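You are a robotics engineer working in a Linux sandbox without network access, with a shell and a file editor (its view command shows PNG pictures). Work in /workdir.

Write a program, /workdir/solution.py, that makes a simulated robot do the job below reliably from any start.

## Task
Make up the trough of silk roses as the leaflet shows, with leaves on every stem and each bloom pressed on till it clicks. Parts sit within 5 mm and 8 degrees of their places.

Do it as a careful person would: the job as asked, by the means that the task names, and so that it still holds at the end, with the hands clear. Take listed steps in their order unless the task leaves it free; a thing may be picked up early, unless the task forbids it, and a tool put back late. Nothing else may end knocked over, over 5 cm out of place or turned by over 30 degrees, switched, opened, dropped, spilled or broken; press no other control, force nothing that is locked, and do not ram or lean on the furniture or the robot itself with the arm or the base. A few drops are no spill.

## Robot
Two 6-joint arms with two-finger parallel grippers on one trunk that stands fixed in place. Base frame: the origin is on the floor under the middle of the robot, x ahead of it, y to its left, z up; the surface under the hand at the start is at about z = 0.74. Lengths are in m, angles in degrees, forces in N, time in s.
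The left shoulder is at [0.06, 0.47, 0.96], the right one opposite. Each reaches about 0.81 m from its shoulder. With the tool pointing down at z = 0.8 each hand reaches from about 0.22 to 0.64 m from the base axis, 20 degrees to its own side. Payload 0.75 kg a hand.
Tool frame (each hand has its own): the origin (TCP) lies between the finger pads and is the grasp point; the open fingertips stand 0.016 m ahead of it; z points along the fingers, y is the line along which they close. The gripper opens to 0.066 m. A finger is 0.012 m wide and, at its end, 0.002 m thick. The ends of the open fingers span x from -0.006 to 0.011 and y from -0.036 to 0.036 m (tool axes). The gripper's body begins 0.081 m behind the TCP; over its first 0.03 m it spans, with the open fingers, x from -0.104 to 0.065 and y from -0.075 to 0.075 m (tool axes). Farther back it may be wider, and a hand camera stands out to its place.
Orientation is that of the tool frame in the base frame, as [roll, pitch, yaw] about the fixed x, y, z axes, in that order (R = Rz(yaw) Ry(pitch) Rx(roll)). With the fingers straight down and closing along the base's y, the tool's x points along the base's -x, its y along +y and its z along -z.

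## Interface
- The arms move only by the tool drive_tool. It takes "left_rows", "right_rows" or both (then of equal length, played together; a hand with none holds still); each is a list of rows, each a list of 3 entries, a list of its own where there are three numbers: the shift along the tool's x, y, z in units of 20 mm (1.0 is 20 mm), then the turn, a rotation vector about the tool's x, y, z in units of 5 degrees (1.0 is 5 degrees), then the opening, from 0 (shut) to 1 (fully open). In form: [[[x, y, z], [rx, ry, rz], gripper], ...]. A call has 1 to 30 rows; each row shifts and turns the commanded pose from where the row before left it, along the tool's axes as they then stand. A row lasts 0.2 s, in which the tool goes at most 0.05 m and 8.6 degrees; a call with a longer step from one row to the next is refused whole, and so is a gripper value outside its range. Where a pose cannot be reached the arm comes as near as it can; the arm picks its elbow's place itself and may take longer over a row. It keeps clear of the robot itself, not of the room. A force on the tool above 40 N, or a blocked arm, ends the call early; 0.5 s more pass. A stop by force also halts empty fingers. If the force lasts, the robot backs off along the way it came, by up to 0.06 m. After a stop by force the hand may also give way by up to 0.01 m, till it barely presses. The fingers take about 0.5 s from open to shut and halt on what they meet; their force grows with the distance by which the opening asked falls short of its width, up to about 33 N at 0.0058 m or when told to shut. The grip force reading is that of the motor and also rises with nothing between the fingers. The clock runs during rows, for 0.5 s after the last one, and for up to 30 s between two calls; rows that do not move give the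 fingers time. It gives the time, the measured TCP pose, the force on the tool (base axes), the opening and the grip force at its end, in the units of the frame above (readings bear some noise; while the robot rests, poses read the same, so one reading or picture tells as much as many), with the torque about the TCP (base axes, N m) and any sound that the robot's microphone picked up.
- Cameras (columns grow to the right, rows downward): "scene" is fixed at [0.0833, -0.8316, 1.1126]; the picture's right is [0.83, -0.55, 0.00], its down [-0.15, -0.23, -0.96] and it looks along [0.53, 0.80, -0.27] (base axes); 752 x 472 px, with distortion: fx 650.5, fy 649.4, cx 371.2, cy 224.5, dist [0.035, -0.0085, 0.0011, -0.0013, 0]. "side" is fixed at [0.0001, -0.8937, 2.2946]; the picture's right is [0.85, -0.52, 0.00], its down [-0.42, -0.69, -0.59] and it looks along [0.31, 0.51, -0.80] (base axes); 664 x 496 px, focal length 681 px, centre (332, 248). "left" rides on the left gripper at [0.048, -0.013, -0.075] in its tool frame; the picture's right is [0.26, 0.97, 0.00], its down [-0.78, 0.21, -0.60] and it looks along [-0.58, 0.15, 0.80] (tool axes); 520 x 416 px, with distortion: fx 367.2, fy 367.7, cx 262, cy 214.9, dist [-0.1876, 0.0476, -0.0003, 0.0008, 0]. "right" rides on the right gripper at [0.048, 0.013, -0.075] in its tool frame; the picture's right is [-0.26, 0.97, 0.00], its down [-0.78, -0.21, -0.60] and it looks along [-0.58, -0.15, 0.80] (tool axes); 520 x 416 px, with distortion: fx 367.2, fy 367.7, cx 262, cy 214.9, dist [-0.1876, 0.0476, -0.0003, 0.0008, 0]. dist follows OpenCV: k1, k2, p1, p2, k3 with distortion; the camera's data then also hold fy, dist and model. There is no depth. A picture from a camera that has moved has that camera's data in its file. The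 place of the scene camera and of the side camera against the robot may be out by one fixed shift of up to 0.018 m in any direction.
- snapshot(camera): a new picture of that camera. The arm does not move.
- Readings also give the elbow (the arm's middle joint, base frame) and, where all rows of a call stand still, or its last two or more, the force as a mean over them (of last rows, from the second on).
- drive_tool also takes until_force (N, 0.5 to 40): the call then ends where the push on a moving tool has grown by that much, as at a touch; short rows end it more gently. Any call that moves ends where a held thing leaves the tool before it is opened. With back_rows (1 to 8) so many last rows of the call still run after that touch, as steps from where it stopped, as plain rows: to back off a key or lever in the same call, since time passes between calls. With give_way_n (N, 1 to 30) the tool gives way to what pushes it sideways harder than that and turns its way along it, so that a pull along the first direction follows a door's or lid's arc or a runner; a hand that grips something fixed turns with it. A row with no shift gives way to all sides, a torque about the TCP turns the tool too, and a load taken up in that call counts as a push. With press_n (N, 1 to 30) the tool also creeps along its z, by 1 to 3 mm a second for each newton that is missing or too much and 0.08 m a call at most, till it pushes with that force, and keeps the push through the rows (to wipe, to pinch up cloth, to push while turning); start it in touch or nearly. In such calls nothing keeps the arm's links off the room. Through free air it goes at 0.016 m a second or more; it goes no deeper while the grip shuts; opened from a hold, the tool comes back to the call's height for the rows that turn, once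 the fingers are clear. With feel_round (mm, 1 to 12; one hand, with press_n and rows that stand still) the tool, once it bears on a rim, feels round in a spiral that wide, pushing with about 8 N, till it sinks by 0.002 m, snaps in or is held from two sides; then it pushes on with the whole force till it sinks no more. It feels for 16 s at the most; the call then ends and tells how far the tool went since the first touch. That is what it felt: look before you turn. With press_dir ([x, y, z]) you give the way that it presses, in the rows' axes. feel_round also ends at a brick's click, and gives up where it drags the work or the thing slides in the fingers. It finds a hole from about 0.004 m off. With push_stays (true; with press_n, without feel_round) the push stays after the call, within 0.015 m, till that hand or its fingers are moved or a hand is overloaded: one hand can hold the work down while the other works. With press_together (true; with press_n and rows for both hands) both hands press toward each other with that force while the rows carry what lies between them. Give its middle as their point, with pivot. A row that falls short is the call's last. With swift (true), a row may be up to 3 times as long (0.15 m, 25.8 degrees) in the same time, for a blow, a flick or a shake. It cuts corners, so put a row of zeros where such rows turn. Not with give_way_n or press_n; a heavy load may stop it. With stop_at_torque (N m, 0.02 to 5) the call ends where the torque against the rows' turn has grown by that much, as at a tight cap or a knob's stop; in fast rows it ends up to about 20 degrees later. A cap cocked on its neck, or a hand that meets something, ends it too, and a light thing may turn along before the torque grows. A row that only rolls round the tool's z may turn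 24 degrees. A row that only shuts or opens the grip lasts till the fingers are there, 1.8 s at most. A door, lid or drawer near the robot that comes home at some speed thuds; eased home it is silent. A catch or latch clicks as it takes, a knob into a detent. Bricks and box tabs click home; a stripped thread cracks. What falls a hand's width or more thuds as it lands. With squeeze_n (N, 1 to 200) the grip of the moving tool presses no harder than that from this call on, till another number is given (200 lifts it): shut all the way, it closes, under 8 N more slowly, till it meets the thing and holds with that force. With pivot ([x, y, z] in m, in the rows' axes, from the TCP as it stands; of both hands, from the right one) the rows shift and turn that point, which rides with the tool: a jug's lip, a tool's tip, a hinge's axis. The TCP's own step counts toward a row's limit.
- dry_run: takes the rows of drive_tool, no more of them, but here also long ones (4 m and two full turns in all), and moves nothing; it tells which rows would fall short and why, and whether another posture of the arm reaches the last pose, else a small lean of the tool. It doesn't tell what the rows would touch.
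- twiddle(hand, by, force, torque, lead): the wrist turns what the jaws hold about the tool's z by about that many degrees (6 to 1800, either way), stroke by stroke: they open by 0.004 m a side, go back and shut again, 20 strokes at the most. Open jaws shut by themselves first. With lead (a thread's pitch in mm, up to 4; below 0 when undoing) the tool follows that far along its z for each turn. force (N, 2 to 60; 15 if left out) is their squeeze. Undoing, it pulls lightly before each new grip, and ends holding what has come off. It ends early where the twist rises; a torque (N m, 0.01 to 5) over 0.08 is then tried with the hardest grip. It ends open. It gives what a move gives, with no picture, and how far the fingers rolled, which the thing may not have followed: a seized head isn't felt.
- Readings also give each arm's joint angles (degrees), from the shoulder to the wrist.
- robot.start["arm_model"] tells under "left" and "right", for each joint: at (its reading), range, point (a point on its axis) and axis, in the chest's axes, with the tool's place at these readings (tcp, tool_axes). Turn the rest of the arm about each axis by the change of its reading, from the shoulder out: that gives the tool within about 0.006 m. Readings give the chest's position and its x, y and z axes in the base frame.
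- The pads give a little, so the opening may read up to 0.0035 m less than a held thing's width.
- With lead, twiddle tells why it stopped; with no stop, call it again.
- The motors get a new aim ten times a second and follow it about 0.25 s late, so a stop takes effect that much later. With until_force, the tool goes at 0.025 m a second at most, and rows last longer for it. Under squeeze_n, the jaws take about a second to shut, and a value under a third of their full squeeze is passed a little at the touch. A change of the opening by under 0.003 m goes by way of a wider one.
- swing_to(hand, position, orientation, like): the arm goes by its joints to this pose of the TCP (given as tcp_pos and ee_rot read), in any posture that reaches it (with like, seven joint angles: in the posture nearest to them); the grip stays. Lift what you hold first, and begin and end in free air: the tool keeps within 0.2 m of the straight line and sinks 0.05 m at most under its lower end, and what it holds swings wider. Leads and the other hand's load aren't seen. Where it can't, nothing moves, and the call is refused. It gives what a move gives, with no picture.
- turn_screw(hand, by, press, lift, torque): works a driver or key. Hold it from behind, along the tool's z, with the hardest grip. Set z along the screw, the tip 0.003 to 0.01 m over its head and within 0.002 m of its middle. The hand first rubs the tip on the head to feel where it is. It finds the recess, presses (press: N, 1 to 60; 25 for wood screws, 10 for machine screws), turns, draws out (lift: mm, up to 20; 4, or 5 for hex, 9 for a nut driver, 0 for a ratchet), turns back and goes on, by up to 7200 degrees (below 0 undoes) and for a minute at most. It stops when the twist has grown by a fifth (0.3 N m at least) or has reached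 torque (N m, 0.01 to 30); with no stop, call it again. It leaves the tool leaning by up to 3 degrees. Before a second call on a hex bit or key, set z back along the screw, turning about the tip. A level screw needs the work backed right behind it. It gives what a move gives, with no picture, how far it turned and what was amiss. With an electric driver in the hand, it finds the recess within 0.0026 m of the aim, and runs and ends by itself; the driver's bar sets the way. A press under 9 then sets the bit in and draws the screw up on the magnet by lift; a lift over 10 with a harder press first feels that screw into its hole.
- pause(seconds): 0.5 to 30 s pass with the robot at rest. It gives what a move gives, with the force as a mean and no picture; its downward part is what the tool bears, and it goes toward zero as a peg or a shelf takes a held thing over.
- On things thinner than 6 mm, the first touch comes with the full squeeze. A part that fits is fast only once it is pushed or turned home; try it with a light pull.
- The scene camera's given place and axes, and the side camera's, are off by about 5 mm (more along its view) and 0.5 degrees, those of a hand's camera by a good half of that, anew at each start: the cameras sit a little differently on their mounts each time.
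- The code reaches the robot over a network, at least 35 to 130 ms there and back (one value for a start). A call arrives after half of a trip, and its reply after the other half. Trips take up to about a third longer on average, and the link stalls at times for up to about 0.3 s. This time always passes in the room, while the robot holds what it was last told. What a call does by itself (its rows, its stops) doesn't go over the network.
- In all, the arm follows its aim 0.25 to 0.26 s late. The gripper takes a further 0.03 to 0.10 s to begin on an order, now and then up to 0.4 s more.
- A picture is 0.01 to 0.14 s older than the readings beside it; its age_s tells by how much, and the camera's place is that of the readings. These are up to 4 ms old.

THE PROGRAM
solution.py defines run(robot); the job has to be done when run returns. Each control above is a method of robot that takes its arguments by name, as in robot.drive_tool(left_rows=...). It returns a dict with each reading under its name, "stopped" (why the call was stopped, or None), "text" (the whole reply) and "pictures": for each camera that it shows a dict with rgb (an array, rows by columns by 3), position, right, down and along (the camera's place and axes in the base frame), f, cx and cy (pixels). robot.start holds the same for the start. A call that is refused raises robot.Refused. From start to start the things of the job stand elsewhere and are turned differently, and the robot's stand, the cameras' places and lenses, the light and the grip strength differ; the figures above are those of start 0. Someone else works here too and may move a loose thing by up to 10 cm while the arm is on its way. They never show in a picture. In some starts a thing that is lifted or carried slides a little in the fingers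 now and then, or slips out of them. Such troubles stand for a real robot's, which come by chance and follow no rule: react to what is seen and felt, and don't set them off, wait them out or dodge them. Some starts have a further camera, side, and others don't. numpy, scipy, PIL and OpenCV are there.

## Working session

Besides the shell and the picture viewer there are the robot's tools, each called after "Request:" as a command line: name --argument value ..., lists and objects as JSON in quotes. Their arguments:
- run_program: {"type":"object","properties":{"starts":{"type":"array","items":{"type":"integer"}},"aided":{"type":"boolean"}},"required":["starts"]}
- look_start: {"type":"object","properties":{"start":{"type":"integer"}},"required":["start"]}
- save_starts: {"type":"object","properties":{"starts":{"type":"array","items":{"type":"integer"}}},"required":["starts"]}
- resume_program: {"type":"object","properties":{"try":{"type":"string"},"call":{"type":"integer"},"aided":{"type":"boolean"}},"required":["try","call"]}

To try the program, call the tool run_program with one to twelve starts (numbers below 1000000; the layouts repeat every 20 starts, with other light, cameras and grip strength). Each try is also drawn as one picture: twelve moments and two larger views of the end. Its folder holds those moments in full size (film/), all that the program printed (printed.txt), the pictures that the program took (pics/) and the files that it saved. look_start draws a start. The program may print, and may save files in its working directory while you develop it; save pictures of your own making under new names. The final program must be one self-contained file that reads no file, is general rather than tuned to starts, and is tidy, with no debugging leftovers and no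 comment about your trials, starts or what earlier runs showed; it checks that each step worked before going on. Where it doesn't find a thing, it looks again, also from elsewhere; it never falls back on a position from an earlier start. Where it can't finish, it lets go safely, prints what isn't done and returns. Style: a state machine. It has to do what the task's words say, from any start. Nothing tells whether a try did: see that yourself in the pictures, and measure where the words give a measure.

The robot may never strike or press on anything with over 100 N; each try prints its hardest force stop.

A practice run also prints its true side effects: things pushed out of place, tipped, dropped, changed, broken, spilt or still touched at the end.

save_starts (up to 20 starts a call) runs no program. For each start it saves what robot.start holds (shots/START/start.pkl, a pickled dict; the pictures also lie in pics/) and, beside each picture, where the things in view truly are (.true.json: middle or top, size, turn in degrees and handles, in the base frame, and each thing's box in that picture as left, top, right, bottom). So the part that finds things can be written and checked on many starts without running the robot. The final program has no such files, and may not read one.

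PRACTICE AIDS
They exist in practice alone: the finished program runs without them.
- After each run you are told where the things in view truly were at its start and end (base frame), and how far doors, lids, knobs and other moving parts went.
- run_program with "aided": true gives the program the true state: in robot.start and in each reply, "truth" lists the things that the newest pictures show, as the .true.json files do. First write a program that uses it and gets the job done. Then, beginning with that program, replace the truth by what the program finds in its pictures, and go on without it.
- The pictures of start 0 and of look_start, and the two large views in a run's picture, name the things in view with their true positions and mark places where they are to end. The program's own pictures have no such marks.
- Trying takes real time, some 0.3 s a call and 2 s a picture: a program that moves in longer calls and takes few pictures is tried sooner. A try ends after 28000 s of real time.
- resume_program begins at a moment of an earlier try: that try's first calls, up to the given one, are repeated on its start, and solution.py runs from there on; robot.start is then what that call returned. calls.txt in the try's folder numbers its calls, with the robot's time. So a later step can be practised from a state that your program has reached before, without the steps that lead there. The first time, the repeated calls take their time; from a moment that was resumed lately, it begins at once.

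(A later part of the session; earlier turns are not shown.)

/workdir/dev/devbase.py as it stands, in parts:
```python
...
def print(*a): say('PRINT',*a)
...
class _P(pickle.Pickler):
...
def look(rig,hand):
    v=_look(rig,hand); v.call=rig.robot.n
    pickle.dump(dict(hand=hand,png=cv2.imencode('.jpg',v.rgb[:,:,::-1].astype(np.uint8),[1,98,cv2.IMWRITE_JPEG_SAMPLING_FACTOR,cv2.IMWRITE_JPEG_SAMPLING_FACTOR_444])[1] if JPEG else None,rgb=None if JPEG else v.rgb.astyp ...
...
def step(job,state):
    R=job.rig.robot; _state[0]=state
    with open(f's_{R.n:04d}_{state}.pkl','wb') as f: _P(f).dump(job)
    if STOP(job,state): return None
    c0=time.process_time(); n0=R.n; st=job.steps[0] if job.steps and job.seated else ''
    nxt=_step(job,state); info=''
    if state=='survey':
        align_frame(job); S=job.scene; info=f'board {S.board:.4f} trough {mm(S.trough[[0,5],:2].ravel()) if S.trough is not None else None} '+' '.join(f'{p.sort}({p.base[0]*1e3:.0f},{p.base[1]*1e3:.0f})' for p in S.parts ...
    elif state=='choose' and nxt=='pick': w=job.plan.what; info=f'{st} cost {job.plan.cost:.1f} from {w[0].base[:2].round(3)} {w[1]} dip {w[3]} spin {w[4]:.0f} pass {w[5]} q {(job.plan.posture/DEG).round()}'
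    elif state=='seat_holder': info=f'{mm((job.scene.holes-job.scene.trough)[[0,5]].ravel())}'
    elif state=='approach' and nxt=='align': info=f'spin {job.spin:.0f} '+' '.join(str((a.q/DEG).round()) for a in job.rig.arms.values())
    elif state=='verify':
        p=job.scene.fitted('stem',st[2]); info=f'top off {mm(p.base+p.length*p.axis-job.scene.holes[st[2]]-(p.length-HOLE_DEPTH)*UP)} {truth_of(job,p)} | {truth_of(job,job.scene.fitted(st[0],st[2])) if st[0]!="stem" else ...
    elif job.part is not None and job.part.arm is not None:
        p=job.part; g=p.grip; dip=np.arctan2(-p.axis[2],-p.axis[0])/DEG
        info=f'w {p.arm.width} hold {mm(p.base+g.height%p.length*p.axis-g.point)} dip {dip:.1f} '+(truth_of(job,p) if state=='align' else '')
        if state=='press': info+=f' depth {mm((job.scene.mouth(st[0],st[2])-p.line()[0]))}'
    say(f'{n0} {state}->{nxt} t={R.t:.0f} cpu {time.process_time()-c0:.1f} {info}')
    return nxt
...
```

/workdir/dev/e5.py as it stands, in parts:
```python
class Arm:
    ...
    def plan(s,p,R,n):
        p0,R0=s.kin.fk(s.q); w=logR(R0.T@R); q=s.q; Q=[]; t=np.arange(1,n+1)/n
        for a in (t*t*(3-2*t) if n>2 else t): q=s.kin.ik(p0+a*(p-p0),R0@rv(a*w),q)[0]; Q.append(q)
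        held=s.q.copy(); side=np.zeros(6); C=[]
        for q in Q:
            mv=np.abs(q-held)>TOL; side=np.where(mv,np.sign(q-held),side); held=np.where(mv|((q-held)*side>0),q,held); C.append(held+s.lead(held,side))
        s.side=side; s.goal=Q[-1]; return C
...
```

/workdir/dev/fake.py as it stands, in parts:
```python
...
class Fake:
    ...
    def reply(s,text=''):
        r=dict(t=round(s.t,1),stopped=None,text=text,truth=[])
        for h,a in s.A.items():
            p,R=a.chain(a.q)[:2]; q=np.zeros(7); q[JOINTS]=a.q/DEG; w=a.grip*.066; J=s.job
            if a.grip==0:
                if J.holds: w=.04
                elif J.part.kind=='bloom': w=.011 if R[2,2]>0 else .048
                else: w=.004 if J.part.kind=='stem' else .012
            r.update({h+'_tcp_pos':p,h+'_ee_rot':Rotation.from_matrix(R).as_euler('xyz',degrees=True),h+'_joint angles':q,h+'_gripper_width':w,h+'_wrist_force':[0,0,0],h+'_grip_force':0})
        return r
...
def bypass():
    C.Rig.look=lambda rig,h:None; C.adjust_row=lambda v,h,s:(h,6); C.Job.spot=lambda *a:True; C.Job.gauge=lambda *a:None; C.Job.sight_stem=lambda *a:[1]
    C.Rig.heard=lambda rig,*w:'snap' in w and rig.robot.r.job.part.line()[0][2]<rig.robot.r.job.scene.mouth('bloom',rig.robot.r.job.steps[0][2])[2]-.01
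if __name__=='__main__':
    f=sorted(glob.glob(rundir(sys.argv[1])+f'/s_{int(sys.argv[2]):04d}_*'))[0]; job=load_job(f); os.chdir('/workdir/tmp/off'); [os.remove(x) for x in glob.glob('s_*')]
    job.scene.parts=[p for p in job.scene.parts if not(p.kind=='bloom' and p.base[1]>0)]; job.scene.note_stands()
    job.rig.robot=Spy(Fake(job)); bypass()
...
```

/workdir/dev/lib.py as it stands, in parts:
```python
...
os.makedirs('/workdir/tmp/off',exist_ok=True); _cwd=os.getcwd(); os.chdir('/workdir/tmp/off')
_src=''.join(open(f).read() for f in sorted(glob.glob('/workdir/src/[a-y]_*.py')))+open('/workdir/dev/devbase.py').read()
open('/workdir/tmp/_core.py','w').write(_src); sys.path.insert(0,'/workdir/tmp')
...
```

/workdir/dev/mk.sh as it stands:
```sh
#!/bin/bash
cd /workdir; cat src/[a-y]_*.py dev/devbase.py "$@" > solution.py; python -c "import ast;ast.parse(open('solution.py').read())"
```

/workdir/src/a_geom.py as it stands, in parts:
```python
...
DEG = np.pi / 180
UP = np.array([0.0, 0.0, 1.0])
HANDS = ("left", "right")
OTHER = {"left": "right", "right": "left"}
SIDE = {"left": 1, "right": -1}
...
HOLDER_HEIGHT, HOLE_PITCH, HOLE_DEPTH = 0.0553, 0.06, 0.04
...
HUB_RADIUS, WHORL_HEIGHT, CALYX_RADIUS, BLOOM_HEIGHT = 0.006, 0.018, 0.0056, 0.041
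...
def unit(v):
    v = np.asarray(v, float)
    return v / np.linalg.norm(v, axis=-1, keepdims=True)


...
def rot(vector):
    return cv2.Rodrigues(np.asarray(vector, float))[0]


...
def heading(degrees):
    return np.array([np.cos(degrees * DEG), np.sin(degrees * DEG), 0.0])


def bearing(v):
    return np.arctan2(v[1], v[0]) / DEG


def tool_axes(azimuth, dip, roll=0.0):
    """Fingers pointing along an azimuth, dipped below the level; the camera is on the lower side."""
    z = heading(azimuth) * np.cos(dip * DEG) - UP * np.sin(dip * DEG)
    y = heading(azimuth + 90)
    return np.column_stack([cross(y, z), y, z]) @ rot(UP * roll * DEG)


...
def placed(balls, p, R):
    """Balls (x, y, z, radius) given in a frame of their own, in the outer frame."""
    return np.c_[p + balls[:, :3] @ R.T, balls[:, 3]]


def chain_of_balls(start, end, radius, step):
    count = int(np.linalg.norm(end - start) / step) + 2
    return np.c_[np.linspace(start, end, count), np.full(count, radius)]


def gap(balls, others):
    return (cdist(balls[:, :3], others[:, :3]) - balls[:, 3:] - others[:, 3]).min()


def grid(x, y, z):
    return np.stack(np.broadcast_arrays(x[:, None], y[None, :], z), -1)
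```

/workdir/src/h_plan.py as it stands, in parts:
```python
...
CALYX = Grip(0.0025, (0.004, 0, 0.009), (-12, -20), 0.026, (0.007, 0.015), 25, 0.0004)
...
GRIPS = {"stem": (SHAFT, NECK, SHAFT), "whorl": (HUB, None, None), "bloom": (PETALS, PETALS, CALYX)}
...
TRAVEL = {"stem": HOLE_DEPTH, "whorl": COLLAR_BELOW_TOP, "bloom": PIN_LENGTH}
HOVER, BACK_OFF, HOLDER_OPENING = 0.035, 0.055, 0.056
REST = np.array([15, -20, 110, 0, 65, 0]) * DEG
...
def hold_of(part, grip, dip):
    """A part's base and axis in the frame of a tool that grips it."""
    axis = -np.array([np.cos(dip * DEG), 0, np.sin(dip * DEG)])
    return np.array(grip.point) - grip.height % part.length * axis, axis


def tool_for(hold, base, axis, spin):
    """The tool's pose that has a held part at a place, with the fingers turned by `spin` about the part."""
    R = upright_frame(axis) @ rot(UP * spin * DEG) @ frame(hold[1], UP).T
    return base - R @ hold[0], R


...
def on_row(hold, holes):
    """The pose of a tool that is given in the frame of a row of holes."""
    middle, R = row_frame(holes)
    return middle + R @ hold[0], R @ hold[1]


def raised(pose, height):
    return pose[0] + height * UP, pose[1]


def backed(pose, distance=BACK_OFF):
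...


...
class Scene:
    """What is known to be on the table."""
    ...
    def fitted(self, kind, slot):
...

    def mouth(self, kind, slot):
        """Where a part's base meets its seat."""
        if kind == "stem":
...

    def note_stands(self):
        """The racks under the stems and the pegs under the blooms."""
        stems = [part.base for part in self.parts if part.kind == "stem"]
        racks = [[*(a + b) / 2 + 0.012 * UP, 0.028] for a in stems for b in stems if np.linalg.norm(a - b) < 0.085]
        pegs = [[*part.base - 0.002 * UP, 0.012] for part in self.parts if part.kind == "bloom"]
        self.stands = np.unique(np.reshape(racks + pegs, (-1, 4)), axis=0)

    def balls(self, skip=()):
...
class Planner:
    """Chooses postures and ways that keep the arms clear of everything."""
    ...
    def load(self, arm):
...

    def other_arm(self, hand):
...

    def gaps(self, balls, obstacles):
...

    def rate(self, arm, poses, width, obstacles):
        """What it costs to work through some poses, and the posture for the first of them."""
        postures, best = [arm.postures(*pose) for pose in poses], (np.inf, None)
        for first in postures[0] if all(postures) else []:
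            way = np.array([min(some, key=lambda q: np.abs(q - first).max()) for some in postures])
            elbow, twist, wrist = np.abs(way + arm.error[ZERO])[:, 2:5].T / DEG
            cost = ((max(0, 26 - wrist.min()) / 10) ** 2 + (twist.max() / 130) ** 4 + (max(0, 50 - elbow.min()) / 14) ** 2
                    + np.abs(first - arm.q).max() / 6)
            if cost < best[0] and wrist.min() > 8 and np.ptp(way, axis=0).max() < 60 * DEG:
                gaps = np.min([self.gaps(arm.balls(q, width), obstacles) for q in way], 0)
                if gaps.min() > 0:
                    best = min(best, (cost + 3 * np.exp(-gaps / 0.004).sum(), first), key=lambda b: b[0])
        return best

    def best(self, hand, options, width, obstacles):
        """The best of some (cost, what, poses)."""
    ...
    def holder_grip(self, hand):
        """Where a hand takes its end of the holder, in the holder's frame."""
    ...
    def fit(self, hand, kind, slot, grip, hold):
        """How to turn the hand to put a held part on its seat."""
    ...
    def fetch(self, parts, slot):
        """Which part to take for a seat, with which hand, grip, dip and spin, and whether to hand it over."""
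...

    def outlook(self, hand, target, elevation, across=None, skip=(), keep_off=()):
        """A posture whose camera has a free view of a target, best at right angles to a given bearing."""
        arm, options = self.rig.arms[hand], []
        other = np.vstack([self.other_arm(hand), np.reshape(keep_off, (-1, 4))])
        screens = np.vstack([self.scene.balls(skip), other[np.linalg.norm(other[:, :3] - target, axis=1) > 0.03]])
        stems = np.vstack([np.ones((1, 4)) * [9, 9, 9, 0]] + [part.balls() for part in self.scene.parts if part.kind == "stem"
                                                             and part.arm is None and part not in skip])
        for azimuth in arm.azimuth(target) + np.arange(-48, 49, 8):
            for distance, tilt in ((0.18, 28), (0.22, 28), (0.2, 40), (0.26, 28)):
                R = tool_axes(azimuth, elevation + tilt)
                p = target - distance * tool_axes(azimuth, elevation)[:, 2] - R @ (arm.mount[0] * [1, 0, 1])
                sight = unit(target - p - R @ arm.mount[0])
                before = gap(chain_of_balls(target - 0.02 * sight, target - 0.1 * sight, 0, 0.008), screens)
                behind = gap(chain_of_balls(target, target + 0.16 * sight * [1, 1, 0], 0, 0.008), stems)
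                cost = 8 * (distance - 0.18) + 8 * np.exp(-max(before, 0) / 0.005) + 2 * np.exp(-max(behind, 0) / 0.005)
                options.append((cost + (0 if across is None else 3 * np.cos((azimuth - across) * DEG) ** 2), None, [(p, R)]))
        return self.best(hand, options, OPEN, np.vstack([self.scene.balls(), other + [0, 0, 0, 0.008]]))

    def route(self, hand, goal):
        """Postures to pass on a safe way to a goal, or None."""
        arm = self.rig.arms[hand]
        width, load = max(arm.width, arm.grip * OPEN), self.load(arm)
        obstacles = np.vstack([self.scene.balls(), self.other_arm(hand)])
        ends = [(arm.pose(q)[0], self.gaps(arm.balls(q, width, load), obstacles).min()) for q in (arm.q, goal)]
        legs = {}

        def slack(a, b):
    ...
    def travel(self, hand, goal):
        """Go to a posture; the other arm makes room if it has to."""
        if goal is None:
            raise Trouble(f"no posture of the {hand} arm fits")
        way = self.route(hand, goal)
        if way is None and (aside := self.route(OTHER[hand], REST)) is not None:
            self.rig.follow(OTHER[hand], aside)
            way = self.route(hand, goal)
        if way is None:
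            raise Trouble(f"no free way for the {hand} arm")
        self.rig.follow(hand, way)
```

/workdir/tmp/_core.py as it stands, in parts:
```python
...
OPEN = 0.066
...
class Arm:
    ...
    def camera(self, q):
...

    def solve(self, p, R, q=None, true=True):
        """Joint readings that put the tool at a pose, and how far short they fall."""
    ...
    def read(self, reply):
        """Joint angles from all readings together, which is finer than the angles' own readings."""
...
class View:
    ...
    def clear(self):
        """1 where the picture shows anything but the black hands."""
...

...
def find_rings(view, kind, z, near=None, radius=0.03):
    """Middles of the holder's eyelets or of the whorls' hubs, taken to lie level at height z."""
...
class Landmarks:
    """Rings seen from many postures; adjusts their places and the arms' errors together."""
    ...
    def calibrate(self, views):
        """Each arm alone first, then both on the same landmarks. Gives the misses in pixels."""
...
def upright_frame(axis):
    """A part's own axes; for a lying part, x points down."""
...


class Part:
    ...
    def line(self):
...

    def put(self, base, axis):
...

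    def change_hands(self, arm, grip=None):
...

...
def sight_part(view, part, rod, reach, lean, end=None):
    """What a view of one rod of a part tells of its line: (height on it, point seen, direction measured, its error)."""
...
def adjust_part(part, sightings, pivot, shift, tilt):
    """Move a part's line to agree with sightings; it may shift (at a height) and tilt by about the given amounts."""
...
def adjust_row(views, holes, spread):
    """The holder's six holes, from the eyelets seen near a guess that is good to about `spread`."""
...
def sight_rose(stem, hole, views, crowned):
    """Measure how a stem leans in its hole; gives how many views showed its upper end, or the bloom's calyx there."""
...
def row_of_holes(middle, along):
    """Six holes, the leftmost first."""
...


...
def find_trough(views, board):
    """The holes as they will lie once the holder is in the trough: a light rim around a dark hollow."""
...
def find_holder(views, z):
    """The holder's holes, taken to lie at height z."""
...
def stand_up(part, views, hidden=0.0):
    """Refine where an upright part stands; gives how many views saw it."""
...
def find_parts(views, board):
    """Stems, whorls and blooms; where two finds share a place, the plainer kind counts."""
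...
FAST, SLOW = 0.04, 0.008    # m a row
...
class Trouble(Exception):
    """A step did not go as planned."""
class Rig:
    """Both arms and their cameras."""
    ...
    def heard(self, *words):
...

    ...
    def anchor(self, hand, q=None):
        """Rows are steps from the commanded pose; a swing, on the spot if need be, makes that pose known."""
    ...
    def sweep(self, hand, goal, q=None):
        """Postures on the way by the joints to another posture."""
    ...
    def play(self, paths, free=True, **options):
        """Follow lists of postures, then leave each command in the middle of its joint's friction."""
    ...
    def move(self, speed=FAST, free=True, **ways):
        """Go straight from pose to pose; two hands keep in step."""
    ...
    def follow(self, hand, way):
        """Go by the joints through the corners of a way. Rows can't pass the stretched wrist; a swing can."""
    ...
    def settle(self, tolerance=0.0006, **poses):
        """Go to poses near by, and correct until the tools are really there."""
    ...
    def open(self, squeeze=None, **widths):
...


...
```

```bash
cd /workdir; python - <<'E'
def sub(f,a,b):
    s=open(f).read(); assert s.count(a)==1,(f,a,s.count(a)); open(f,'w').write(s.replace(a,b))
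s=open('src/h_plan.py').read()
a=s.index('    def outlook('); b=s.index('    def route(')
s=s[:a]+'''    def parking(self, part):
        """Where and how the held part can be put down on the board."""
        hand, obstacles, options = part.arm.hand, self.scene.balls(), []
        for place in grid(np.array([0.46, 0.4]), SIDE[hand] * np.arange(0.4, -0.1, -0.06), self.scene.board).reshape(-1, 3):
            for axis in (heading(90), heading(-90), UP):
                base = place + (0.001 if axis is UP else 0.026 if part.kind == "bloom" else 0.012) * UP
                if gap(placed(part.shape, base, upright_frame(axis)), obstacles) > 0.01:
                    pose = tool_for((part.base, part.axis), base, axis, part.arm.azimuth(place) if axis is UP else 0)
                    options.append((3 * ((axis is UP) != (part.kind == "whorl")), pose, [raised(pose, 0.05), pose, backed(pose)]))
        return self.best(hand, options, part.grip.opening, obstacles)

    def outlook(self, hand, target, elevation, bearings=(), slot=None, keep_off=()):
        """A posture whose camera has a free view of a target (in a slot), best at right angles to some bearings."""
        arm, options = self.rig.arms[hand], []
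        other = np.vstack([self.other_arm(hand), np.reshape(keep_off, (-1, 4))])
        greens = np.reshape([ball for part in self.scene.parts if part.arm is None and (slot is None or part.slot != slot)
                             for ball in part.balls()] + [[9, 9, 9, 0]], (-1, 4))
        screens = np.vstack([greens, other[np.linalg.norm(other[:, :3] - target, axis=1) > 0.04]])
        for azimuth in arm.azimuth(target) + np.arange(-64, 65, 8):
            for distance, tilt in ((0.18, 28), (0.22, 28), (0.2, 40), (0.26, 28)):
                R = tool_axes(azimuth, elevation + tilt)
                p = target - distance * tool_axes(azimuth, elevation)[:, 2] - R @ (arm.mount[0] * [1, 0, 1])
                sight = unit(target - p - R @ arm.mount[0])
                before = gap(chain_of_balls(target - 0.02 * sight, target - 0.12 * sight, 0, 0.008), screens)
                behind = gap(chain_of_balls(target, target + 0.16 * sight, 0, 0.008), greens)
                cost = (8 * (distance - 0.18) + 8 * np.exp(-max(before, 0) / 0.007) + 3 * np.exp(-max(behind, 0) / 0.01)
                        + sum(4 * np.cos((azimuth - taken) * DEG) ** 4 for taken in bearings))
                options.append((cost, None, [(p, R)]))
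        return self.best(hand, options, OPEN, np.vstack([self.scene.balls(), other + [0, 0, 0, 0.008]]))

'''+s[b:]
s=s.replace('''        """Go to a posture; the other arm makes room if it has to."""
        if goal is None:
            raise Trouble(f"no posture of the {hand} arm fits")
        way = self.route(hand, goal)
        if way is None and (aside := self.route(OTHER[hand], REST)) is not None:''','''        """Go to a posture; the other arm, if it is empty, makes room where it has to."""
        if goal is None:
            raise Trouble(f"no posture of the {hand} arm fits")
        way, empty = self.route(hand, goal), not self.load(self.rig.arms[OTHER[hand]])
        if way is None and empty and (aside := self.route(OTHER[hand], REST)) is not None:''')
s=s.replace('''    def rate(self''','''    def room(self, hand):
        """How near a hand and its load are to anything else."""
        arm = self.rig.arms[hand]
        return self.gaps(arm.balls(arm.q, arm.width, self.load(arm)), np.vstack([self.scene.balls(), self.other_arm(hand)])).min()

    def rate(self''')
s=s.replace('''        self.stands = np.unique(np.reshape(racks + pegs, (-1, 4)), axis=0)''','''        self.stands = np.unique(np.vstack([self.stands, *racks, *pegs]).round(3), axis=0)''')
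s=s.replace('''for part in self.parts if part.kind == "stem"]
        racks''','''for part in self.parts if (part.kind, part.slot) == ("stem", None)]
        racks''').replace('''for part in self.parts if part.kind == "bloom"]''','''for part in self.parts if (part.kind, part.slot) == ("bloom", None)]''')
open('src/h_plan.py','w').write(s)
E
cat > src/j_job.py <<'E'
# ---------------------------------------------------------------- the job

TABLE = 0.74
# Joint angles (degrees) from which a hand's camera surveys the table from above, and from the side.
HIGH_LOOKS = [[49, -5, 115, 13, 37, 8], [6, -42, 145, 39, 60, 16], [46, 21, 74, -17, 74, 135], [-2, 26, 70, 20, 107, -2],
              [70, 18, 80, -14, 102, 26], [42, 28, 62, 4, 94, -26], [32, 33, 56, -9, 109, -58], [15, 43, 36, -3, 106, -120],
              [26, 36, 49, 12, 86, -99], [25, 36, 44, 25, 84, -118], [-3, -15, 125, 32, 48, -135], [22, -28, 133, -25, 55, -35]]
LOW_LOOKS = [[32, 5, 119, 10, 28, -15], [42, 2, 124, -46, 46, 86], [19, -10, 138, 0, 22, 0], [2, -3, 131, 45, 34, -70],
             [-12, -4, 130, 42, 32, -62], [6, -14, 138, -8, 16, 12]]
# The leaflet's steps after the holder: each kind from the ends of the row to its middle.
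SORTS = {"stem": ("short", "medium", "long"), "whorl": ("leaf",) * 3, "bloom": ("cream", "red", "pink")}
STEPS = [(kind, sorts[min(slot, 5 - slot)], slot) for kind, sorts in SORTS.items() for slot in (0, 5, 1, 4, 2, 3)]
# Each rose is looked at once more when all are made, and set upright if its bloom is so far from over its hole.
INSPECTION, LEANING = sorted(STEPS[-6:], key=lambda step: step[2]), 0.0025
# Heights over the seat at which a part is lined up, and depths at which it is checked on its way home.
LINE_UP = {"stem": HOVER, "whorl": 0.016, "bloom": 0.014}
STAGES = {"stem": (0.009, 0.025, 0.04), "whorl": (0.008, 0.02, 0.041), "bloom": (0.007, 0.012, 0.015, 0.018, 0.021)}
# Offsets (ahead, aside) with which one try after the other aims.
NUDGES = 0.0015 * np.array([[0, 0], [0, 0], [1, 0], [-1, 0], [0, 1], [0, -1], [2, 0], [-2, 0]])
PATIENCE = 6    # troubles in one step


class Job:
    """The state machine: each state is a method that gives the name of the next."""

    def __init__(self, robot):
        self.rig = Rig(robot)
        self.scene = Scene(TABLE + 0.01)
        self.planner = Planner(self.rig, self.scene)
        self.steps = STEPS + INSPECTION
        self.part = self.plan = self.holds = self.spin = None
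        self.views = []
        self.calibrated = self.seated = False
        self.tries = self.troubles = 0

    def work(self, state="survey"):
        while state:
            state = self.step(state)

    def step(self, state):
        try:
            return getattr(self, state)()
        except (Trouble, self.rig.robot.Refused) as trouble:
            print(f"{state}: {trouble}")
            self.troubles += 1
            return {"give_up": "finish", "finish": "report"}.get(state, "recover" if self.troubles <= PATIENCE else "give_up")

    def both_views(self):
        return [self.rig.look(hand) for hand in HANDS]

    def nudge(self):
        return NUDGES[self.tries % len(NUDGES)]

    # ---- finding things

    def looks(self, postures):
        """Postures to look from; after each trouble they lie a little elsewhere."""
        return (np.array(postures) + [4 * np.sin(2.0 * self.troubles), 0, 0, 0, 0, 10 * np.sin(self.troubles)]) * DEG

    def survey(self):
        rig, views = self.rig, []
        for hand in HANDS:
            rig.anchor(hand)
        for postures in zip(self.looks(HIGH_LOOKS + LOW_LOOKS), self.looks(HIGH_LOOKS[6:] + HIGH_LOOKS[:6] + LOW_LOOKS)):
            rig.play({hand: rig.sweep(hand, q) for hand, q in zip(HANDS, postures)})
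            views += self.both_views()
        landmarks = Landmarks(rig.arms, self.scene.board)
        misses = landmarks.calibrate(views)
        if len(misses) < 40 or np.median(misses) > 0.6:
            raise Trouble("the cameras' sightings don't agree")
        self.scene.board, self.calibrated = landmarks.board, True
        return self.take_stock(views)

    def search(self):
        views = []
        for hand in HANDS:
            for q in self.looks(HIGH_LOOKS + LOW_LOOKS):
                if (way := self.planner.route(hand, q)) is not None:
                    self.rig.follow(hand, way)
                    views.append(self.rig.look(hand))
            self.planner.travel(hand, REST)
        return self.take_stock(views)

    def take_stock(self, views):
        scene = self.scene
        for view in views:
            view.place()
        loose = find_parts(views, scene.board)
        if self.seated:
            loose = [part for part in loose if cdist([part.base[:2]], scene.holes[:, :2]).min() > 0.04]
        else:
            scene.trough = find_trough(views, scene.board)
            scene.holes = find_holder(views, scene.board + HOLDER_HEIGHT)
        scene.parts = [part for part in scene.parts if part.slot is not None] + loose
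        scene.note_stands()
        if scene.trough is None or scene.holes is None:
            raise Trouble("the trough or the holder isn't found")
        return "choose" if self.seated else "grip_holder"

    # ---- the holder

    def holder_poses(self, holes, height=0.0):
        return {hand: raised(on_row(hold, holes), height) for hand, hold in self.holds.items()}

    def carry(self, holes, height, speed, free=True):
        self.rig.move(speed, free, **{hand: [pose] for hand, pose in self.holder_poses(holes, height).items()})

    def held_holes(self):
        """Where the holes of the carried holder are by the hands' poses."""
        ends = [self.rig.arms[hand].pose()[0] - self.holds[hand][0][2] * UP for hand in HANDS]
        offsets = [self.holds[hand][0][0] for hand in HANDS]
        return row_of_holes(ends[0] + (ends[1] - ends[0]) * offsets[0] / (offsets[0] - offsets[1]), ends[0] - ends[1])

    def holding_holder(self):
        return all(arm.grip == 0 and 0.034 < arm.width < 0.045 for arm in self.rig.arms.values())

    def grip_holder(self):
        rig, scene = self.rig, self.scene
        self.holds = {}
        for hand in HANDS:
            choice = self.planner.holder_grip(hand)
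            rig.arms[hand].grip = HOLDER_OPENING / OPEN
            self.planner.travel(hand, choice.posture)
            self.holds[hand] = choice.what
        scene.holes, count = adjust_row(self.both_views(), scene.holes, [0.005, 0.005, 0.0003])
        if count < 4:
            raise Trouble("the holder isn't where it was")
        self.carry(scene.holes, 0.025, 0.015)
        rig.settle(0.001, **self.holder_poses(scene.holes))
        rig.open(squeeze=30, left=0, right=0)
        if not self.holding_holder():
            raise Trouble("the hands missed the holder")
        self.carry(scene.holes, 0.078, 0.012, free=False)
        return "seat_holder"

    def seat_holder(self):
        rig, scene = self.rig, self.scene
        self.carry(scene.trough, 0.056, 0.02)
        expected = self.held_holes()
        seen, count = adjust_row(self.both_views(), expected, [0.0005, 0.002, 0.002])
        goal = scene.trough + expected - seen + np.r_[self.nudge(), 0]
        rig.settle(**self.holder_poses(goal, 0.043))
        for height in (0.028, 0.001):
            self.carry(goal, height, 0.005, free=False)
            if (self.held_holes() - goal)[:, 2].max() > height + 0.005:
                self.tries += 1
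                raise Trouble("the holder catches on the trough")
        rig.open(left=HOLDER_OPENING, right=HOLDER_OPENING)
        self.carry(goal, 0.07, 0.015, free=False)
        scene.holes, count = adjust_row(self.both_views(), scene.trough, [0.002, 0.002, 0.002])
        if count < 4 or np.abs(scene.holes - scene.trough).max() > 0.004:
            raise Trouble("the holder isn't seated")
        self.seated, self.holds = True, None
        self.tries = self.troubles = 0
        return "choose"

    # ---- fetching stems, whorls and blooms

    def choose(self):
        if not self.steps:
            return "finish"
        kind, sort, slot = self.steps[0]
        self.views = []
        if self.scene.fitted(kind, slot):
            return "verify"
        parts = [part for part in self.scene.parts if (part.kind, part.sort, part.slot) == (kind, sort, None)]
        if not parts:
            raise Trouble(f"no {sort} {kind} is found")
        self.plan = self.planner.fetch(parts, slot)
        if self.plan.posture is None:
            raise Trouble(f"no {sort} {kind} can be reached")
        return "pick"

    def spot(self, part, view):
        """Make sure that a part is still in its place, and find that place finely."""
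        if part.kind == "whorl":
            hubs = find_rings(view, "bore", part.base[2] + WHORL_HEIGHT, part.base, 0.01)
            if hubs:
                part.base = hubs[0] - WHORL_HEIGHT * UP
            return bool(hubs)
        return stand_up(part, [view], 0.045 if part.kind == "stem" else 0) > 0 or part.kind == "bloom"

    def grasp(self, part, hand, grip, dip, spin):
        """Bring the fingers to a part from a little way back, and shut them on it."""
        arm, pose = self.rig.arms[hand], tool_for(hold_of(part, grip, dip), *part.line(), spin)
        self.rig.move(0.012, **{hand: [backed(pose, 0.025)]})
        self.rig.settle(0.0008, **{hand: pose})
        self.rig.open(squeeze=grip.squeeze, **{hand: 0})
        if not grip.widths[0] < arm.width < grip.widths[1]:
            raise Trouble(f"the {hand} hand missed the {part}")
        part.change_hands(arm, grip)
        part.base[1] = part.axis[1] = 0
        self.part = part

    def holding(self):
        part = self.part
        return part is not None and part.grip.widths[0] < part.arm.width < part.grip.widths[1]

    def check_hold(self):
        if not self.holding():
            raise Trouble(f"the {self.part} has slipped")

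    def pick(self):
        part, hand, grip, dip, spin, passing = self.plan.what
        arm = self.rig.arms[hand]
        arm.grip = grip.opening / OPEN
        self.planner.travel(hand, self.plan.posture)
        if not self.spot(part, self.rig.look(hand)):
            raise Trouble(f"the {part} isn't where it was")
        self.grasp(part, hand, grip, dip, spin)
        self.rig.move(0.012, False, **{hand: [raised(arm.pose(), 0.05)]})
        self.check_hold()
        self.rig.sounds.clear()
        return "hand_over" if passing else "approach"

    def gauge(self, views):
        """Measure how the part lies in the fingers."""
        part = self.part
        seen = [sight for view in views for sight in sight_part(view, part, part.rod, 0.006, 0.08, "base")]
        if seen and part.kind != "whorl":
            tilt = 0.04 if part.kind == "stem" else 0.01
            adjust_part(part, seen, part.grip.height % part.length, [0.002, part.grip.play, 0.002], [tilt, 0.005, tilt])

    def hand_over(self):
        rig, planner, part = self.rig, self.planner, self.part
        giver, taker, grip, given = part.arm.hand, OTHER[part.arm.hand], GRIPS[part.kind][2], part.grip
        meeting = planner.meeting(part, self.steps[0][2])
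        planner.travel(giver, meeting.posture)
        dip, spin, posture = meeting.what
        planner.travel(taker, planner.outlook(taker, part.line()[0] + grip.height / 2 * UP, 5, [-spin]).posture)
        self.gauge(self.both_views())
        rig.arms[taker].grip = grip.opening / OPEN
        planner.travel(taker, posture)
        self.gauge([rig.look(taker)])
        self.grasp(part, taker, grip, dip, spin)
        rig.open(**{giver: given.opening})
        rig.move(0.015, False, **{giver: [backed(rig.arms[giver].pose(), 0.07)]})
        self.check_hold()
        return "approach"

    # ---- fitting them

    def seat_pose(self, depth, nudge=(0, 0)):
        """The tool's pose that has the held part so deep in its seat."""
        kind, _, slot = self.steps[0]
        axis = UP if kind == "stem" else self.scene.fitted("stem", slot).axis
        place = self.scene.mouth(kind, slot) - depth * axis + rot(UP * self.spin * DEG)[:, :2] @ nudge
        return tool_for((self.part.base, self.part.axis), place, axis, self.spin)

    def watch(self, bearings):
        """Bring a free hand's camera to where it sees the work from another side than some bearings; gives the hand."""
        (kind, _, slot), part = self.steps[0], self.part
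        target, elevation, hands, room = self.scene.holes[slot] + 0.012 * UP, 26, HANDS, []
        if stem := self.scene.fitted("stem", slot):
            target, elevation = stem.base + (stem.length - 0.008) * stem.axis, 10
        if part is not None:
            home, hands = self.seat_pose(TRAVEL[kind]), [OTHER[part.arm.hand]]
            room = [part.arm.balls(part.arm.solve(*pose)[0], part.grip.opening) for pose in (home, backed(home))]
        outlooks = {hand: self.planner.outlook(hand, target, elevation, bearings, slot, room) for hand in hands}
        hand = min(hands, key=lambda h: outlooks[h].cost)
        self.rig.arms[hand].grip = 1.0
        self.planner.travel(hand, outlooks[hand].posture)
        return hand

    def measure_rose(self):
        """Find how the stem stands and see its newest part on it, looking from more sides as long as needed."""
        scene, (kind, _, slot) = self.scene, self.steps[0]
        stem, newest = scene.fitted("stem", slot), scene.fitted(kind, slot)
        while True:
            count = sight_rose(stem, scene.holes[slot], self.views, scene.fitted("bloom", slot) is not None)
            scene.thread(slot)
            if count > 1 and (newest in (None, stem)
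                              or any(sight_part(view, newest, newest.rod, 0.003, 0.03) for view in self.views)):
                return True
            if len(self.views) > 4:
                return False
            self.views.append(self.rig.look(self.watch([bearing(stem.base - view.p) for view in self.views])))

    def approach(self):
        part, (kind, _, slot) = self.part, self.steps[0]
        choice = self.planner.fit(part.arm.hand, kind, slot, part.grip, (part.base, part.axis))
        self.planner.travel(part.arm.hand, choice.posture)
        self.spin = choice.what
        self.watch([self.spin])
        return "align"

    def align(self):
        scene, hand, (kind, _, slot) = self.scene, self.part.arm.hand, self.steps[0]
        self.rig.move(SLOW, False, **{hand: [self.seat_pose(-LINE_UP[kind])]})
        self.check_hold()
        self.views = self.both_views()
        if kind == "stem":
            scene.holes, seen = adjust_row(self.views, scene.holes, [0.0007, 0.0007, 0.0003])
        else:
            seen = self.measure_rose()
        if not seen:
            raise Trouble(f"the seat of the {self.part} isn't seen")
        self.gauge(self.views)
        self.rig.settle(**{hand: self.seat_pose(-0.004, self.nudge())})
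        return "press"

    def press(self):
        rig, part, (kind, _, slot) = self.rig, self.part, self.steps[0]
        for depth in STAGES[kind]:
            rig.move(0.0035, False, **{part.arm.hand: [self.seat_pose(depth, self.nudge())]})
            if self.clicked():
                return "release"
            if (self.scene.mouth(kind, slot) - part.line()[0])[2] < min(depth, TRAVEL[kind]) - 0.005:
                break
        else:
            if kind != "bloom":
                return "release"
        self.tries += 1
        if self.tries % 4 == 0:
            raise Trouble(f"the {part} won't go home")
        return "align"

    def clicked(self):
        return self.part.kind == "bloom" and self.rig.heard("snap", "click")

    def release(self):
        rig, scene, part, slot = self.rig, self.scene, self.part, self.steps[0][2]
        arm = part.arm
        upright = np.r_[scene.holes[slot][:2], part.line()[0][2]]
        rig.settle(0.0008, **{arm.hand: tool_for((part.base, part.axis), upright, UP, self.spin)})
        rig.open(**{arm.hand: part.grip.opening})
        part.change_hands(None)
        part.slot, self.part, self.spin = slot, None, None
        rig.move(0.012, False, **{arm.hand: [backed(arm.pose())]})
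        self.views = self.both_views()
        return "verify"

    def verify(self):
        scene, (kind, _, slot) = self.scene, self.steps[0]
        part = scene.fitted(kind, slot)
        if not self.measure_rose():
            if self.troubles and kind != "bloom":
                scene.parts.remove(part)
            raise Trouble(f"the {part} isn't seen in its place")
        if len(self.steps) <= len(INSPECTION) and scene.lean(slot) > LEANING and self.tries < 3:
            return "straighten"
        self.steps.pop(0)
        self.tries = self.troubles = 0
        return "choose"

    def straighten(self):
        bloom, dip = self.scene.fitted("bloom", self.steps[0][2]), CALYX.dips[0]
        choices = {hand: self.planner.pick(hand, bloom, CALYX, dip) for hand in HANDS}
        hand = min(HANDS, key=lambda h: choices[h].cost)
        self.tries += 1
        self.rig.arms[hand].grip = CALYX.opening / OPEN
        self.planner.travel(hand, choices[hand].posture)
        self.views.append(self.rig.look(hand))
        self.measure_rose()
        self.spin = choices[hand].what
        self.grasp(bloom, hand, CALYX, dip, self.spin)
        return "release"

    # ---- troubles and the end

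    def recover(self):
        rig, part = self.rig, self.part
        for hand in HANDS:
            rig.anchor(hand)
        if not self.calibrated:
            return "survey"
        if self.holds and self.holding_holder():
            self.carry(self.held_holes(), self.scene.trough[0, 2] + 0.056 - self.held_holes()[0, 2], SLOW, free=False)
            return "seat_holder"
        if part is not None and (part.slot is not None or self.clicked()):
            return "release"
        if part is not None and not self.holding():
            self.scene.parts.remove(part)
            part = self.part = None
        if part is not None and self.spin is not None:
            rig.move(SLOW, False, **{part.arm.hand: [self.seat_pose(-HOVER)]})
        self.spin = self.holds = None
        self.clear_hands()
        if part is not None:
            return "hand_over" if self.plan.what[-1] and part.arm.hand == self.plan.what[1] else "approach"
        return "choose" if self.seated and self.scene.fitted(self.steps[0][0], self.steps[0][2]) else "search"

    def clear_hands(self):
        """Take the empty hands out of the work."""
        rig = self.rig
        empty = [hand for hand in HANDS if not self.planner.load(rig.arms[hand])]
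        shut = {hand: min(rig.arms[hand].width + 0.02, OPEN) for hand in empty if rig.arms[hand].grip == 0}
        if shut:
            rig.open(**shut)
        for hand in empty:
            if self.planner.room(hand) < 0.012:
                rig.move(0.012, False, **{hand: [backed(rig.arms[hand].pose())]})
        for hand in empty:
            self.planner.travel(hand, REST)
        rig.open(**dict.fromkeys(empty, OPEN))

    def give_up(self):
        rig, part = self.rig, self.part
        for hand in HANDS:
            rig.anchor(hand)
        if self.holds and self.holding_holder():
            self.carry(self.scene.holes, 0.078, SLOW, free=False)
            self.carry(self.scene.holes, 0, SLOW, free=False)
        elif self.holding() and part.slot is None and not self.clicked():
            hand, choice = part.arm.hand, self.planner.parking(part)
            if self.spin is not None:
                rig.move(SLOW, False, **{hand: [self.seat_pose(-HOVER)]})
            self.planner.travel(hand, choice.posture)
            rig.move(SLOW, False, **{hand: [choice.what]})
        return "finish"

    def finish(self):
        if self.part is not None:
            self.part.change_hands(None)
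        self.clear_hands()
        return "report"

    def report(self):
        missing = [f"{sort} {kind} in place {slot + 1}" for kind, sort, slot in STEPS if not self.scene.fitted(kind, slot)]
        missing += [f"check of rose {slot + 1}" for _, _, slot in self.steps[-len(INSPECTION):] if not missing]
        missing += [f"rose {slot + 1} upright" for slot in range(6) if not missing and self.scene.lean(slot) > 0.005]
        print("Not done: " + ", ".join(["holder in the trough"] * (not self.seated) + missing) if missing else "Done.")


def run(robot):
    Job(robot).work()
E
python - <<'E'
def sub(f,a,b):
    s=open(f).read(); assert s.count(a)==1,(f,a,s.count(a)); open(f,'w').write(s.replace(a,b))
sub('/workdir/src/h_plan.py','''    def note_stands(self):''','''    def thread(self, slot):
        """Put the whorl and the bloom of a slot where they sit on its stem."""
        stem = self.fitted("stem", slot)
        for kind in ("whorl", "bloom"):
            if (part := self.fitted(kind, slot)) is not None:
                part.put(stem.base + (stem.length - TRAVEL[kind]) * stem.axis, stem.axis)

    def lean(self, slot):
        """How far the middle of a bloom is from over its hole."""
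        base, axis = self.fitted("bloom", slot).line()
        return np.hypot(*(base + BLOOM_HEIGHT / 2 * axis - self.holes[slot])[:2])

    def note_stands(self):''')
sub('/workdir/dev/devbase.py','''    elif state=='verify':
        p=job.scene.fitted('stem',st[2]); info=f'top off''','''    elif state=='verify' and job.scene.fitted(st[0],st[2]):
        p=job.scene.fitted('stem',st[2]); info=f'{st[0]} {st[2]} views {len(job.views)} top off''')
sub('/workdir/dev/devbase.py',"if state=='press': info+=","if state=='align': info+=f' views {len(job.views)}'\n        if state=='press': info+=")
sub('/workdir/dev/fake.py',"C.Rig.look=lambda rig,h:None;","C.Rig.look=lambda rig,h:type('V',(),dict(p=rig.arms[h].camera(rig.arms[h].q)[0])); C.sight_rose=lambda s,hole,v,c:(s.put(hole-HOLE_DEPTH*UP,unit([.02,.01,1]) if c else UP),len(v))[1]; C.sight_part=lambda *a:[1];")
sub('/workdir/dev/fake.py',"C.Rig.heard=lambda rig,*w:'snap' in w and","C.Rig.heard=lambda rig,*w:'snap' in w and rig.robot.r.job.spin is not None and")
sub('/workdir/dev/fake.py',"job.scene.note_stands()","job.scene.note_stands(); job.steps=STEPS+INSPECTION; job.views=[]; job.calibrated=True")
sub('/workdir/dev/fake.py',"elif J.part.kind=='bloom': w=.011 if R[2,2]>0 else .048\n                else: w=.004 if J.part.kind=='stem' else .012","elif J.steps[0][0]=='bloom': w=.011 if R[2,2]>0 else .048\n                else: w=.004 if J.steps[0][0]=='stem' else .012")
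E
cd dev; time python fake.py 018.9 56 | tail -90 | cut -c1-130
```

```text
0 grip_holder->seat_holder t=18 cpu 0.5 
6 seat_holder->choose t=31 cpu 0.3 [0. 0. 0. 0. 0. 0.]
12 choose->pick t=31 cpu 0.4 ('stem', 'short', 0) cost 0.9 from [0.551 0.343] left dip 22 spin -15 pass False q [ 17.  23. 139.  -
12 pick->approach t=46 cpu 0.4 w 0.004 hold [ 0.  0. -0.] dip 22.0 
19 approach->align t=52 cpu 0.4 spin -11 [ 41.  28.  99.  61. -30. -50.] [ 43.  50.  46.  17.  52. -29.]Traceback (most recent call last):
  File "/workdir/dev/fake.py", line 41, in <module>
    try: job.work(os.path.basename(f)[7:-4])
         ~~~~~~~~^^^^^^^^^^^^^^^^^^^^^^^^^^^
  File "/workdir/tmp/_core.py", line 1375, in work
    state = self.step(state)
  File "/workdir/tmp/_core.py", line 1834, in step
    with open(f's_{R.n:04d}_{state}.pkl','wb') as f: _P(f).dump(job)
                                                     ~~~~~~~~~~^^^^^
_pickle.PicklingError: Can't pickle <class '__main__.V'>: attribute lookup V on __main__ failed

real	0m2.585s
user	0m2.583s
sys	0m0.105s
```

```bash
cd /workdir/dev; python - <<'E'
def sub(f,a,b):
    s=open(f).read(); assert s.count(a)==1,(f,a,s.count(a)); open(f,'w').write(s.replace(a,b))
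sub('devbase.py',"    with open(f's_{R.n:04d}_{state}.pkl','wb') as f: _P(f).dump(job)\n","    keep,job.views=job.views,[]\n    with open(f's_{R.n:04d}_{state}.pkl','wb') as f: _P(f).dump(job)\n    job.views=keep\n")
E
time python fake.py 018.9 56 | grep -v "pick->" | tail -90 | cut -c1-130
```

```text
0 grip_holder->seat_holder t=18 cpu 0.5 
6 seat_holder->choose t=31 cpu 0.2 [0. 0. 0. 0. 0. 0.]
12 choose->pick t=31 cpu 0.4 ('stem', 'short', 0) cost 0.9 from [0.551 0.343] left dip 22 spin -15 pass False q [ 17.  23. 139.  -
19 approach->align t=52 cpu 0.3 spin -11 [ 41.  28.  99.  61. -30. -50.] [ 43.  50.  46.  17.  52. -29.]
29 choose->pick t=69 cpu 0.2 ('stem', 'short', 5) cost 4.6 from [0.551 0.271] left dip 22 spin -12 pass True q [ 32.  18. 133.  22
34 hand_over->approach t=105 cpu 1.1 w 0.004 hold [-0.  0.  0.] dip 22.0 
44 approach->align t=112 cpu 0.3 spin 52 [ 55.  53.  44. -14.  48.  17.] [ 24.  30.  96. -69. -28.  56.]
56 choose->pick t=129 cpu 0.4 ('stem', 'medium', 1) cost 0.9 from [0.553 0.417] left dip 22 spin -6 pass False q [  8.  22. 141.  
63 approach->align t=156 cpu 0.6 spin -15 [ 45.  33.  90.  68. -28. -58.] [ 38.  51.  46.  23.  54. -42.]
75 choose->pick t=173 cpu 0.3 ('stem', 'medium', 4) cost 4.8 from [0.622 0.345] left dip 22 spin 7 pass True q [ 28.  21. 118.  52
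80 hand_over->approach t=216 cpu 1.3 w 0.004 hold [ 0.  0. -0.] dip 22.0 
92 approach->align t=224 cpu 0.3 spin 17 [ 40.  34.  74.  17.  40. -36.] [ 45.  36.  86.  76. -26. -62.]
104 choose->pick t=240 cpu 0.4 ('stem', 'long', 2) cost 1.0 from [0.619 0.415] left dip 22 spin -6 pass False q [  8.  28. 127.  -
111 approach->align t=266 cpu 0.7 spin -20 [ 49.  39.  78.  78. -26. -69.] [ 36.  30.  83.  24.  37. -39.]
123 choose->pick t=282 cpu 0.5 ('stem', 'long', 3) cost 1.1 from [0.621 0.271] left dip 22 spin -9 pass False q [ 28.  31. 118.  2
128 approach->align t=303 cpu 1.4 spin -13 [ 55.  52.  55. -80.  38.  91.] [ 24.  31.  81.  35.  50. -67.]
140 choose->pick t=319 cpu 0.7 ('whorl', 'leaf', 0) cost 2.5 from [0.47  0.255] left dip 42 spin -48 pass False q [ 17.  17. 135. 
147 approach->align t=344 cpu 0.3 spin -11 [ 39.  24.  83. -43.  33.  53.] [ 41.  37.  71.  42.  31. -54.]
159 choose->pick t=360 cpu 0.7 ('whorl', 'leaf', 5) cost 2.8 from [ 0.44 -0.31] right dip 42 spin 3 pass False q [ 39.  12. 144.  
166 approach->align t=383 cpu 0.3 spin 52 [51. 47. 54. -5. 26.  2.] [ 26.  27.  79.  35.  35. -48.]
178 choose->pick t=399 cpu 0.5 ('whorl', 'leaf', 1) cost 2.4 from [0.47 0.33] left dip 42 spin -9 pass False q [ 29.  13. 144.  28
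185 approach->align t=423 cpu 0.2 spin -15 [ 43.  30.  69. -35.  40.  44.] [ 32.  31.  75.  49.  41. -67.]
197 choose->pick t=439 cpu 0.4 ('whorl', 'leaf', 4) cost 3.0 from [ 0.44  -0.235] right dip 42 spin 12 pass False q [ 46.  15. 137
204 approach->align t=462 cpu 0.3 spin 27 [ 39.  30.  78.  38.  29. -53.] [ 40.  31.  67. -17.  36.  23.]
216 choose->pick t=479 cpu 0.2 ('whorl', 'leaf', 2) cost 2.5 from [0.47  0.405] left dip 42 spin 11 pass False q [ 27.  12. 144.  
223 approach->align t=504 cpu 0.3 spin -30 [ 44.  36.  52. -18.  45.  20.] [ 33.  35.  65.  42.  42. -56.]
235 choose->pick t=521 cpu 0.2 ('whorl', 'leaf', 3) cost 3.3 from [ 0.44  -0.385] right dip 42 spin -17 pass False q [ 36.  12. 14
242 approach->align t=546 cpu 0.3 spin 41 [ 37.  28.  77.  34.  31. -48.] [41. 40. 45. -1. 47.  1.]
254 choose->pick t=562 cpu 0.7 ('bloom', 'cream', 0) cost 7.1 from [ 0.535 -0.312] right dip 50 spin 68 pass True q [   1.   29.  
259 hand_over->approach t=597 cpu 0.5 w 0.011 hold [-0.  0.  0.] dip -12.0 
269 approach->align t=603 cpu 0.2 spin -41 [ 28.  37. 107. -20. -68.  10.] [ 55.  42.  62. -23.  26.  29.]
278 choose->pick t=616 cpu 0.5 ('bloom', 'cream', 5) cost 2.3 from [ 0.62  -0.235] right dip 66 spin 53 pass False q [ 17.  42.  7
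283 approach->align t=639 cpu 0.3 spin 42 [ 63.  47.  54. -48.  42.  61.] [ 31.  40.  45.   4.  72. -11.]
294 choose->pick t=652 cpu 0.5 ('bloom', 'red', 1) cost 7.9 from [ 0.534 -0.389] right dip 50 spin 40 pass True q [  -4.   20.  12
299 hand_over->approach t=691 cpu 0.7 w 0.011 hold [-0.  0.  0.] dip -12.0 
310 approach->align t=698 cpu 0.2 spin -5 [ 50.  41.  89.  42. -66. -33.] [ 42.  23.  88.  31.  21. -37.]
319 choose->pick t=711 cpu 0.3 ('bloom', 'red', 4) cost 1.3 from [ 0.62  -0.312] right dip 50 spin 76 pass False q [  0.  45.  72.
324 approach->align t=736 cpu 0.4 spin 57 [ 65.  41.  59. -53.  52.  72.] [ 32.  39.  48.  18.  58. -28.]
335 choose->pick t=749 cpu 0.3 ('bloom', 'pink', 2) cost 6.8 from [ 0.62  -0.389] right dip 50 spin 38 pass True q [ -2.  31. 100.
340 hand_over->approach t=794 cpu 1.7 w 0.011 hold [-0.  0. -0.] dip -12.0 
351 approach->align t=802 cpu 0.2 spin 0 [ 56.  49.  67.  57. -66. -52.] [ 32.  17.  92.  45.  32. -58.]
360 choose->pick t=815 cpu 0.2 ('bloom', 'pink', 3) cost 1.6 from [ 0.535 -0.235] right dip 35 spin 6 pass False q [ 38.  27. 122.
367 approach->align t=842 cpu 0.6 spin 61 [ 56.  32.  68. -34.  50.  50.] [ 35.  40.  46.  29.  46. -36.]
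380 choose->verify t=855 cpu 0.0 
382 straighten->release t=873 cpu 0.3 w 0.011 hold [0. 0. 0.] dip -12.0 
391 straighten->release t=885 cpu 0.1 w 0.011 hold [0. 0. 0.] dip -12.0 
398 straighten->release t=897 cpu 0.2 w 0.011 hold [0. 0. 0.] dip -12.0 
405 choose->verify t=902 cpu 0.0 
409 straighten->release t=925 cpu 2.5 w 0.011 hold [-0.  0.  0.] dip -12.0 
418 straighten->release t=937 cpu 0.2 w 0.011 hold [-0.  0.  0.] dip -12.0 
425 straighten->release t=949 cpu 0.2 w 0.011 hold [-0.  0.  0.] dip -12.0 
432 choose->verify t=954 cpu 0.0 
437 straighten->release t=980 cpu 0.3 w 0.011 hold [-0.  0.  0.] dip -12.0 
446 straighten->release t=992 cpu 0.1 w 0.011 hold [-0.  0.  0.] dip -12.0 
453 straighten->release t=1004 cpu 0.2 w 0.011 hold [0. 0. 0.] dip -12.0 
460 choose->verify t=1010 cpu 0.0 
464 straighten->release t=1036 cpu 0.4 w 0.011 hold [0.1 0.  0. ] dip -12.0 
474 straighten->release t=1048 cpu 0.1 w 0.011 hold [0.1 0.  0. ] dip -12.0 
481 straighten->release t=1060 cpu 0.1 w 0.011 hold [0.1 0.  0. ] dip -12.0 
488 choose->verify t=1065 cpu 0.0 
492 straighten->release t=1088 cpu 0.4 w 0.011 hold [0. 0. 0.] dip -12.0 
501 straighten->release t=1100 cpu 0.2 w 0.011 hold [-0.  0.  0.] dip -12.0 
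508 straighten->release t=1112 cpu 0.2 w 0.011 hold [-0.  0.  0.] dip -12.0 
515 choose->verify t=1117 cpu 0.0 
519 straighten->release t=1139 cpu 0.4 w 0.011 hold [0. 0. 0.] dip -12.0 
528 straighten->release t=1151 cpu 0.2 w 0.011 hold [0. 0. 0.] dip -12.0 
535 straighten->release t=1163 cpu 0.1 w 0.011 hold [0. 0. 0.] dip -12.0 
542 choose->finish t=1168 cpu 0.0 
542 finish->report t=1177 cpu 0.2 
PRINT Done.
547 report->None t=1177 cpu 0.0 
real	0m38.049s
user	0m37.622s
sys	0m0.607s
```

```bash
cd /workdir; python - <<'E'
def sub(f,a,b):
    s=open(f).read(); assert s.count(a)==1,(f,a,s.count(a)); open(f,'w').write(s.replace(a,b))
s=open('src/j_job.py').read()
a=s.index('    def measure_rose('); b=s.index('    def approach(')
s=s[:a]+'''    def rose_seen(self):
        """Measure the stem at work in the views taken; true if two show its top, and one its newest part on it."""
        scene, (kind, _, slot) = self.scene, self.steps[0]
        stem, newest = scene.fitted("stem", slot), scene.fitted(kind, slot)
        count = sight_rose(stem, scene.holes[slot], self.views, scene.fitted("bloom", slot) is not None)
        scene.thread(slot)
        return count > 1 and (newest in (None, stem)
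                              or any(sight_part(view, newest, newest.rod, 0.003, 0.03) for view in self.views))

    def measure_rose(self):
        """Look from more sides until the rose is seen well."""
        hole = self.scene.holes[self.steps[0][2]]
        while not self.rose_seen():
            if len(self.views) > 4:
                return False
            self.views.append(self.rig.look(self.watch([bearing(hole - view.p) for view in self.views])))
        return True

'''+s[b:]
s=s.replace('''        self.views.append(self.rig.look(hand))
        self.measure_rose()
''','''        self.views.append(self.rig.look(hand))
        self.rose_seen()
''')
open('src/j_job.py','w').write(s)
E
dev/mk.sh dev/x0.py
```

```text
(no output)
```

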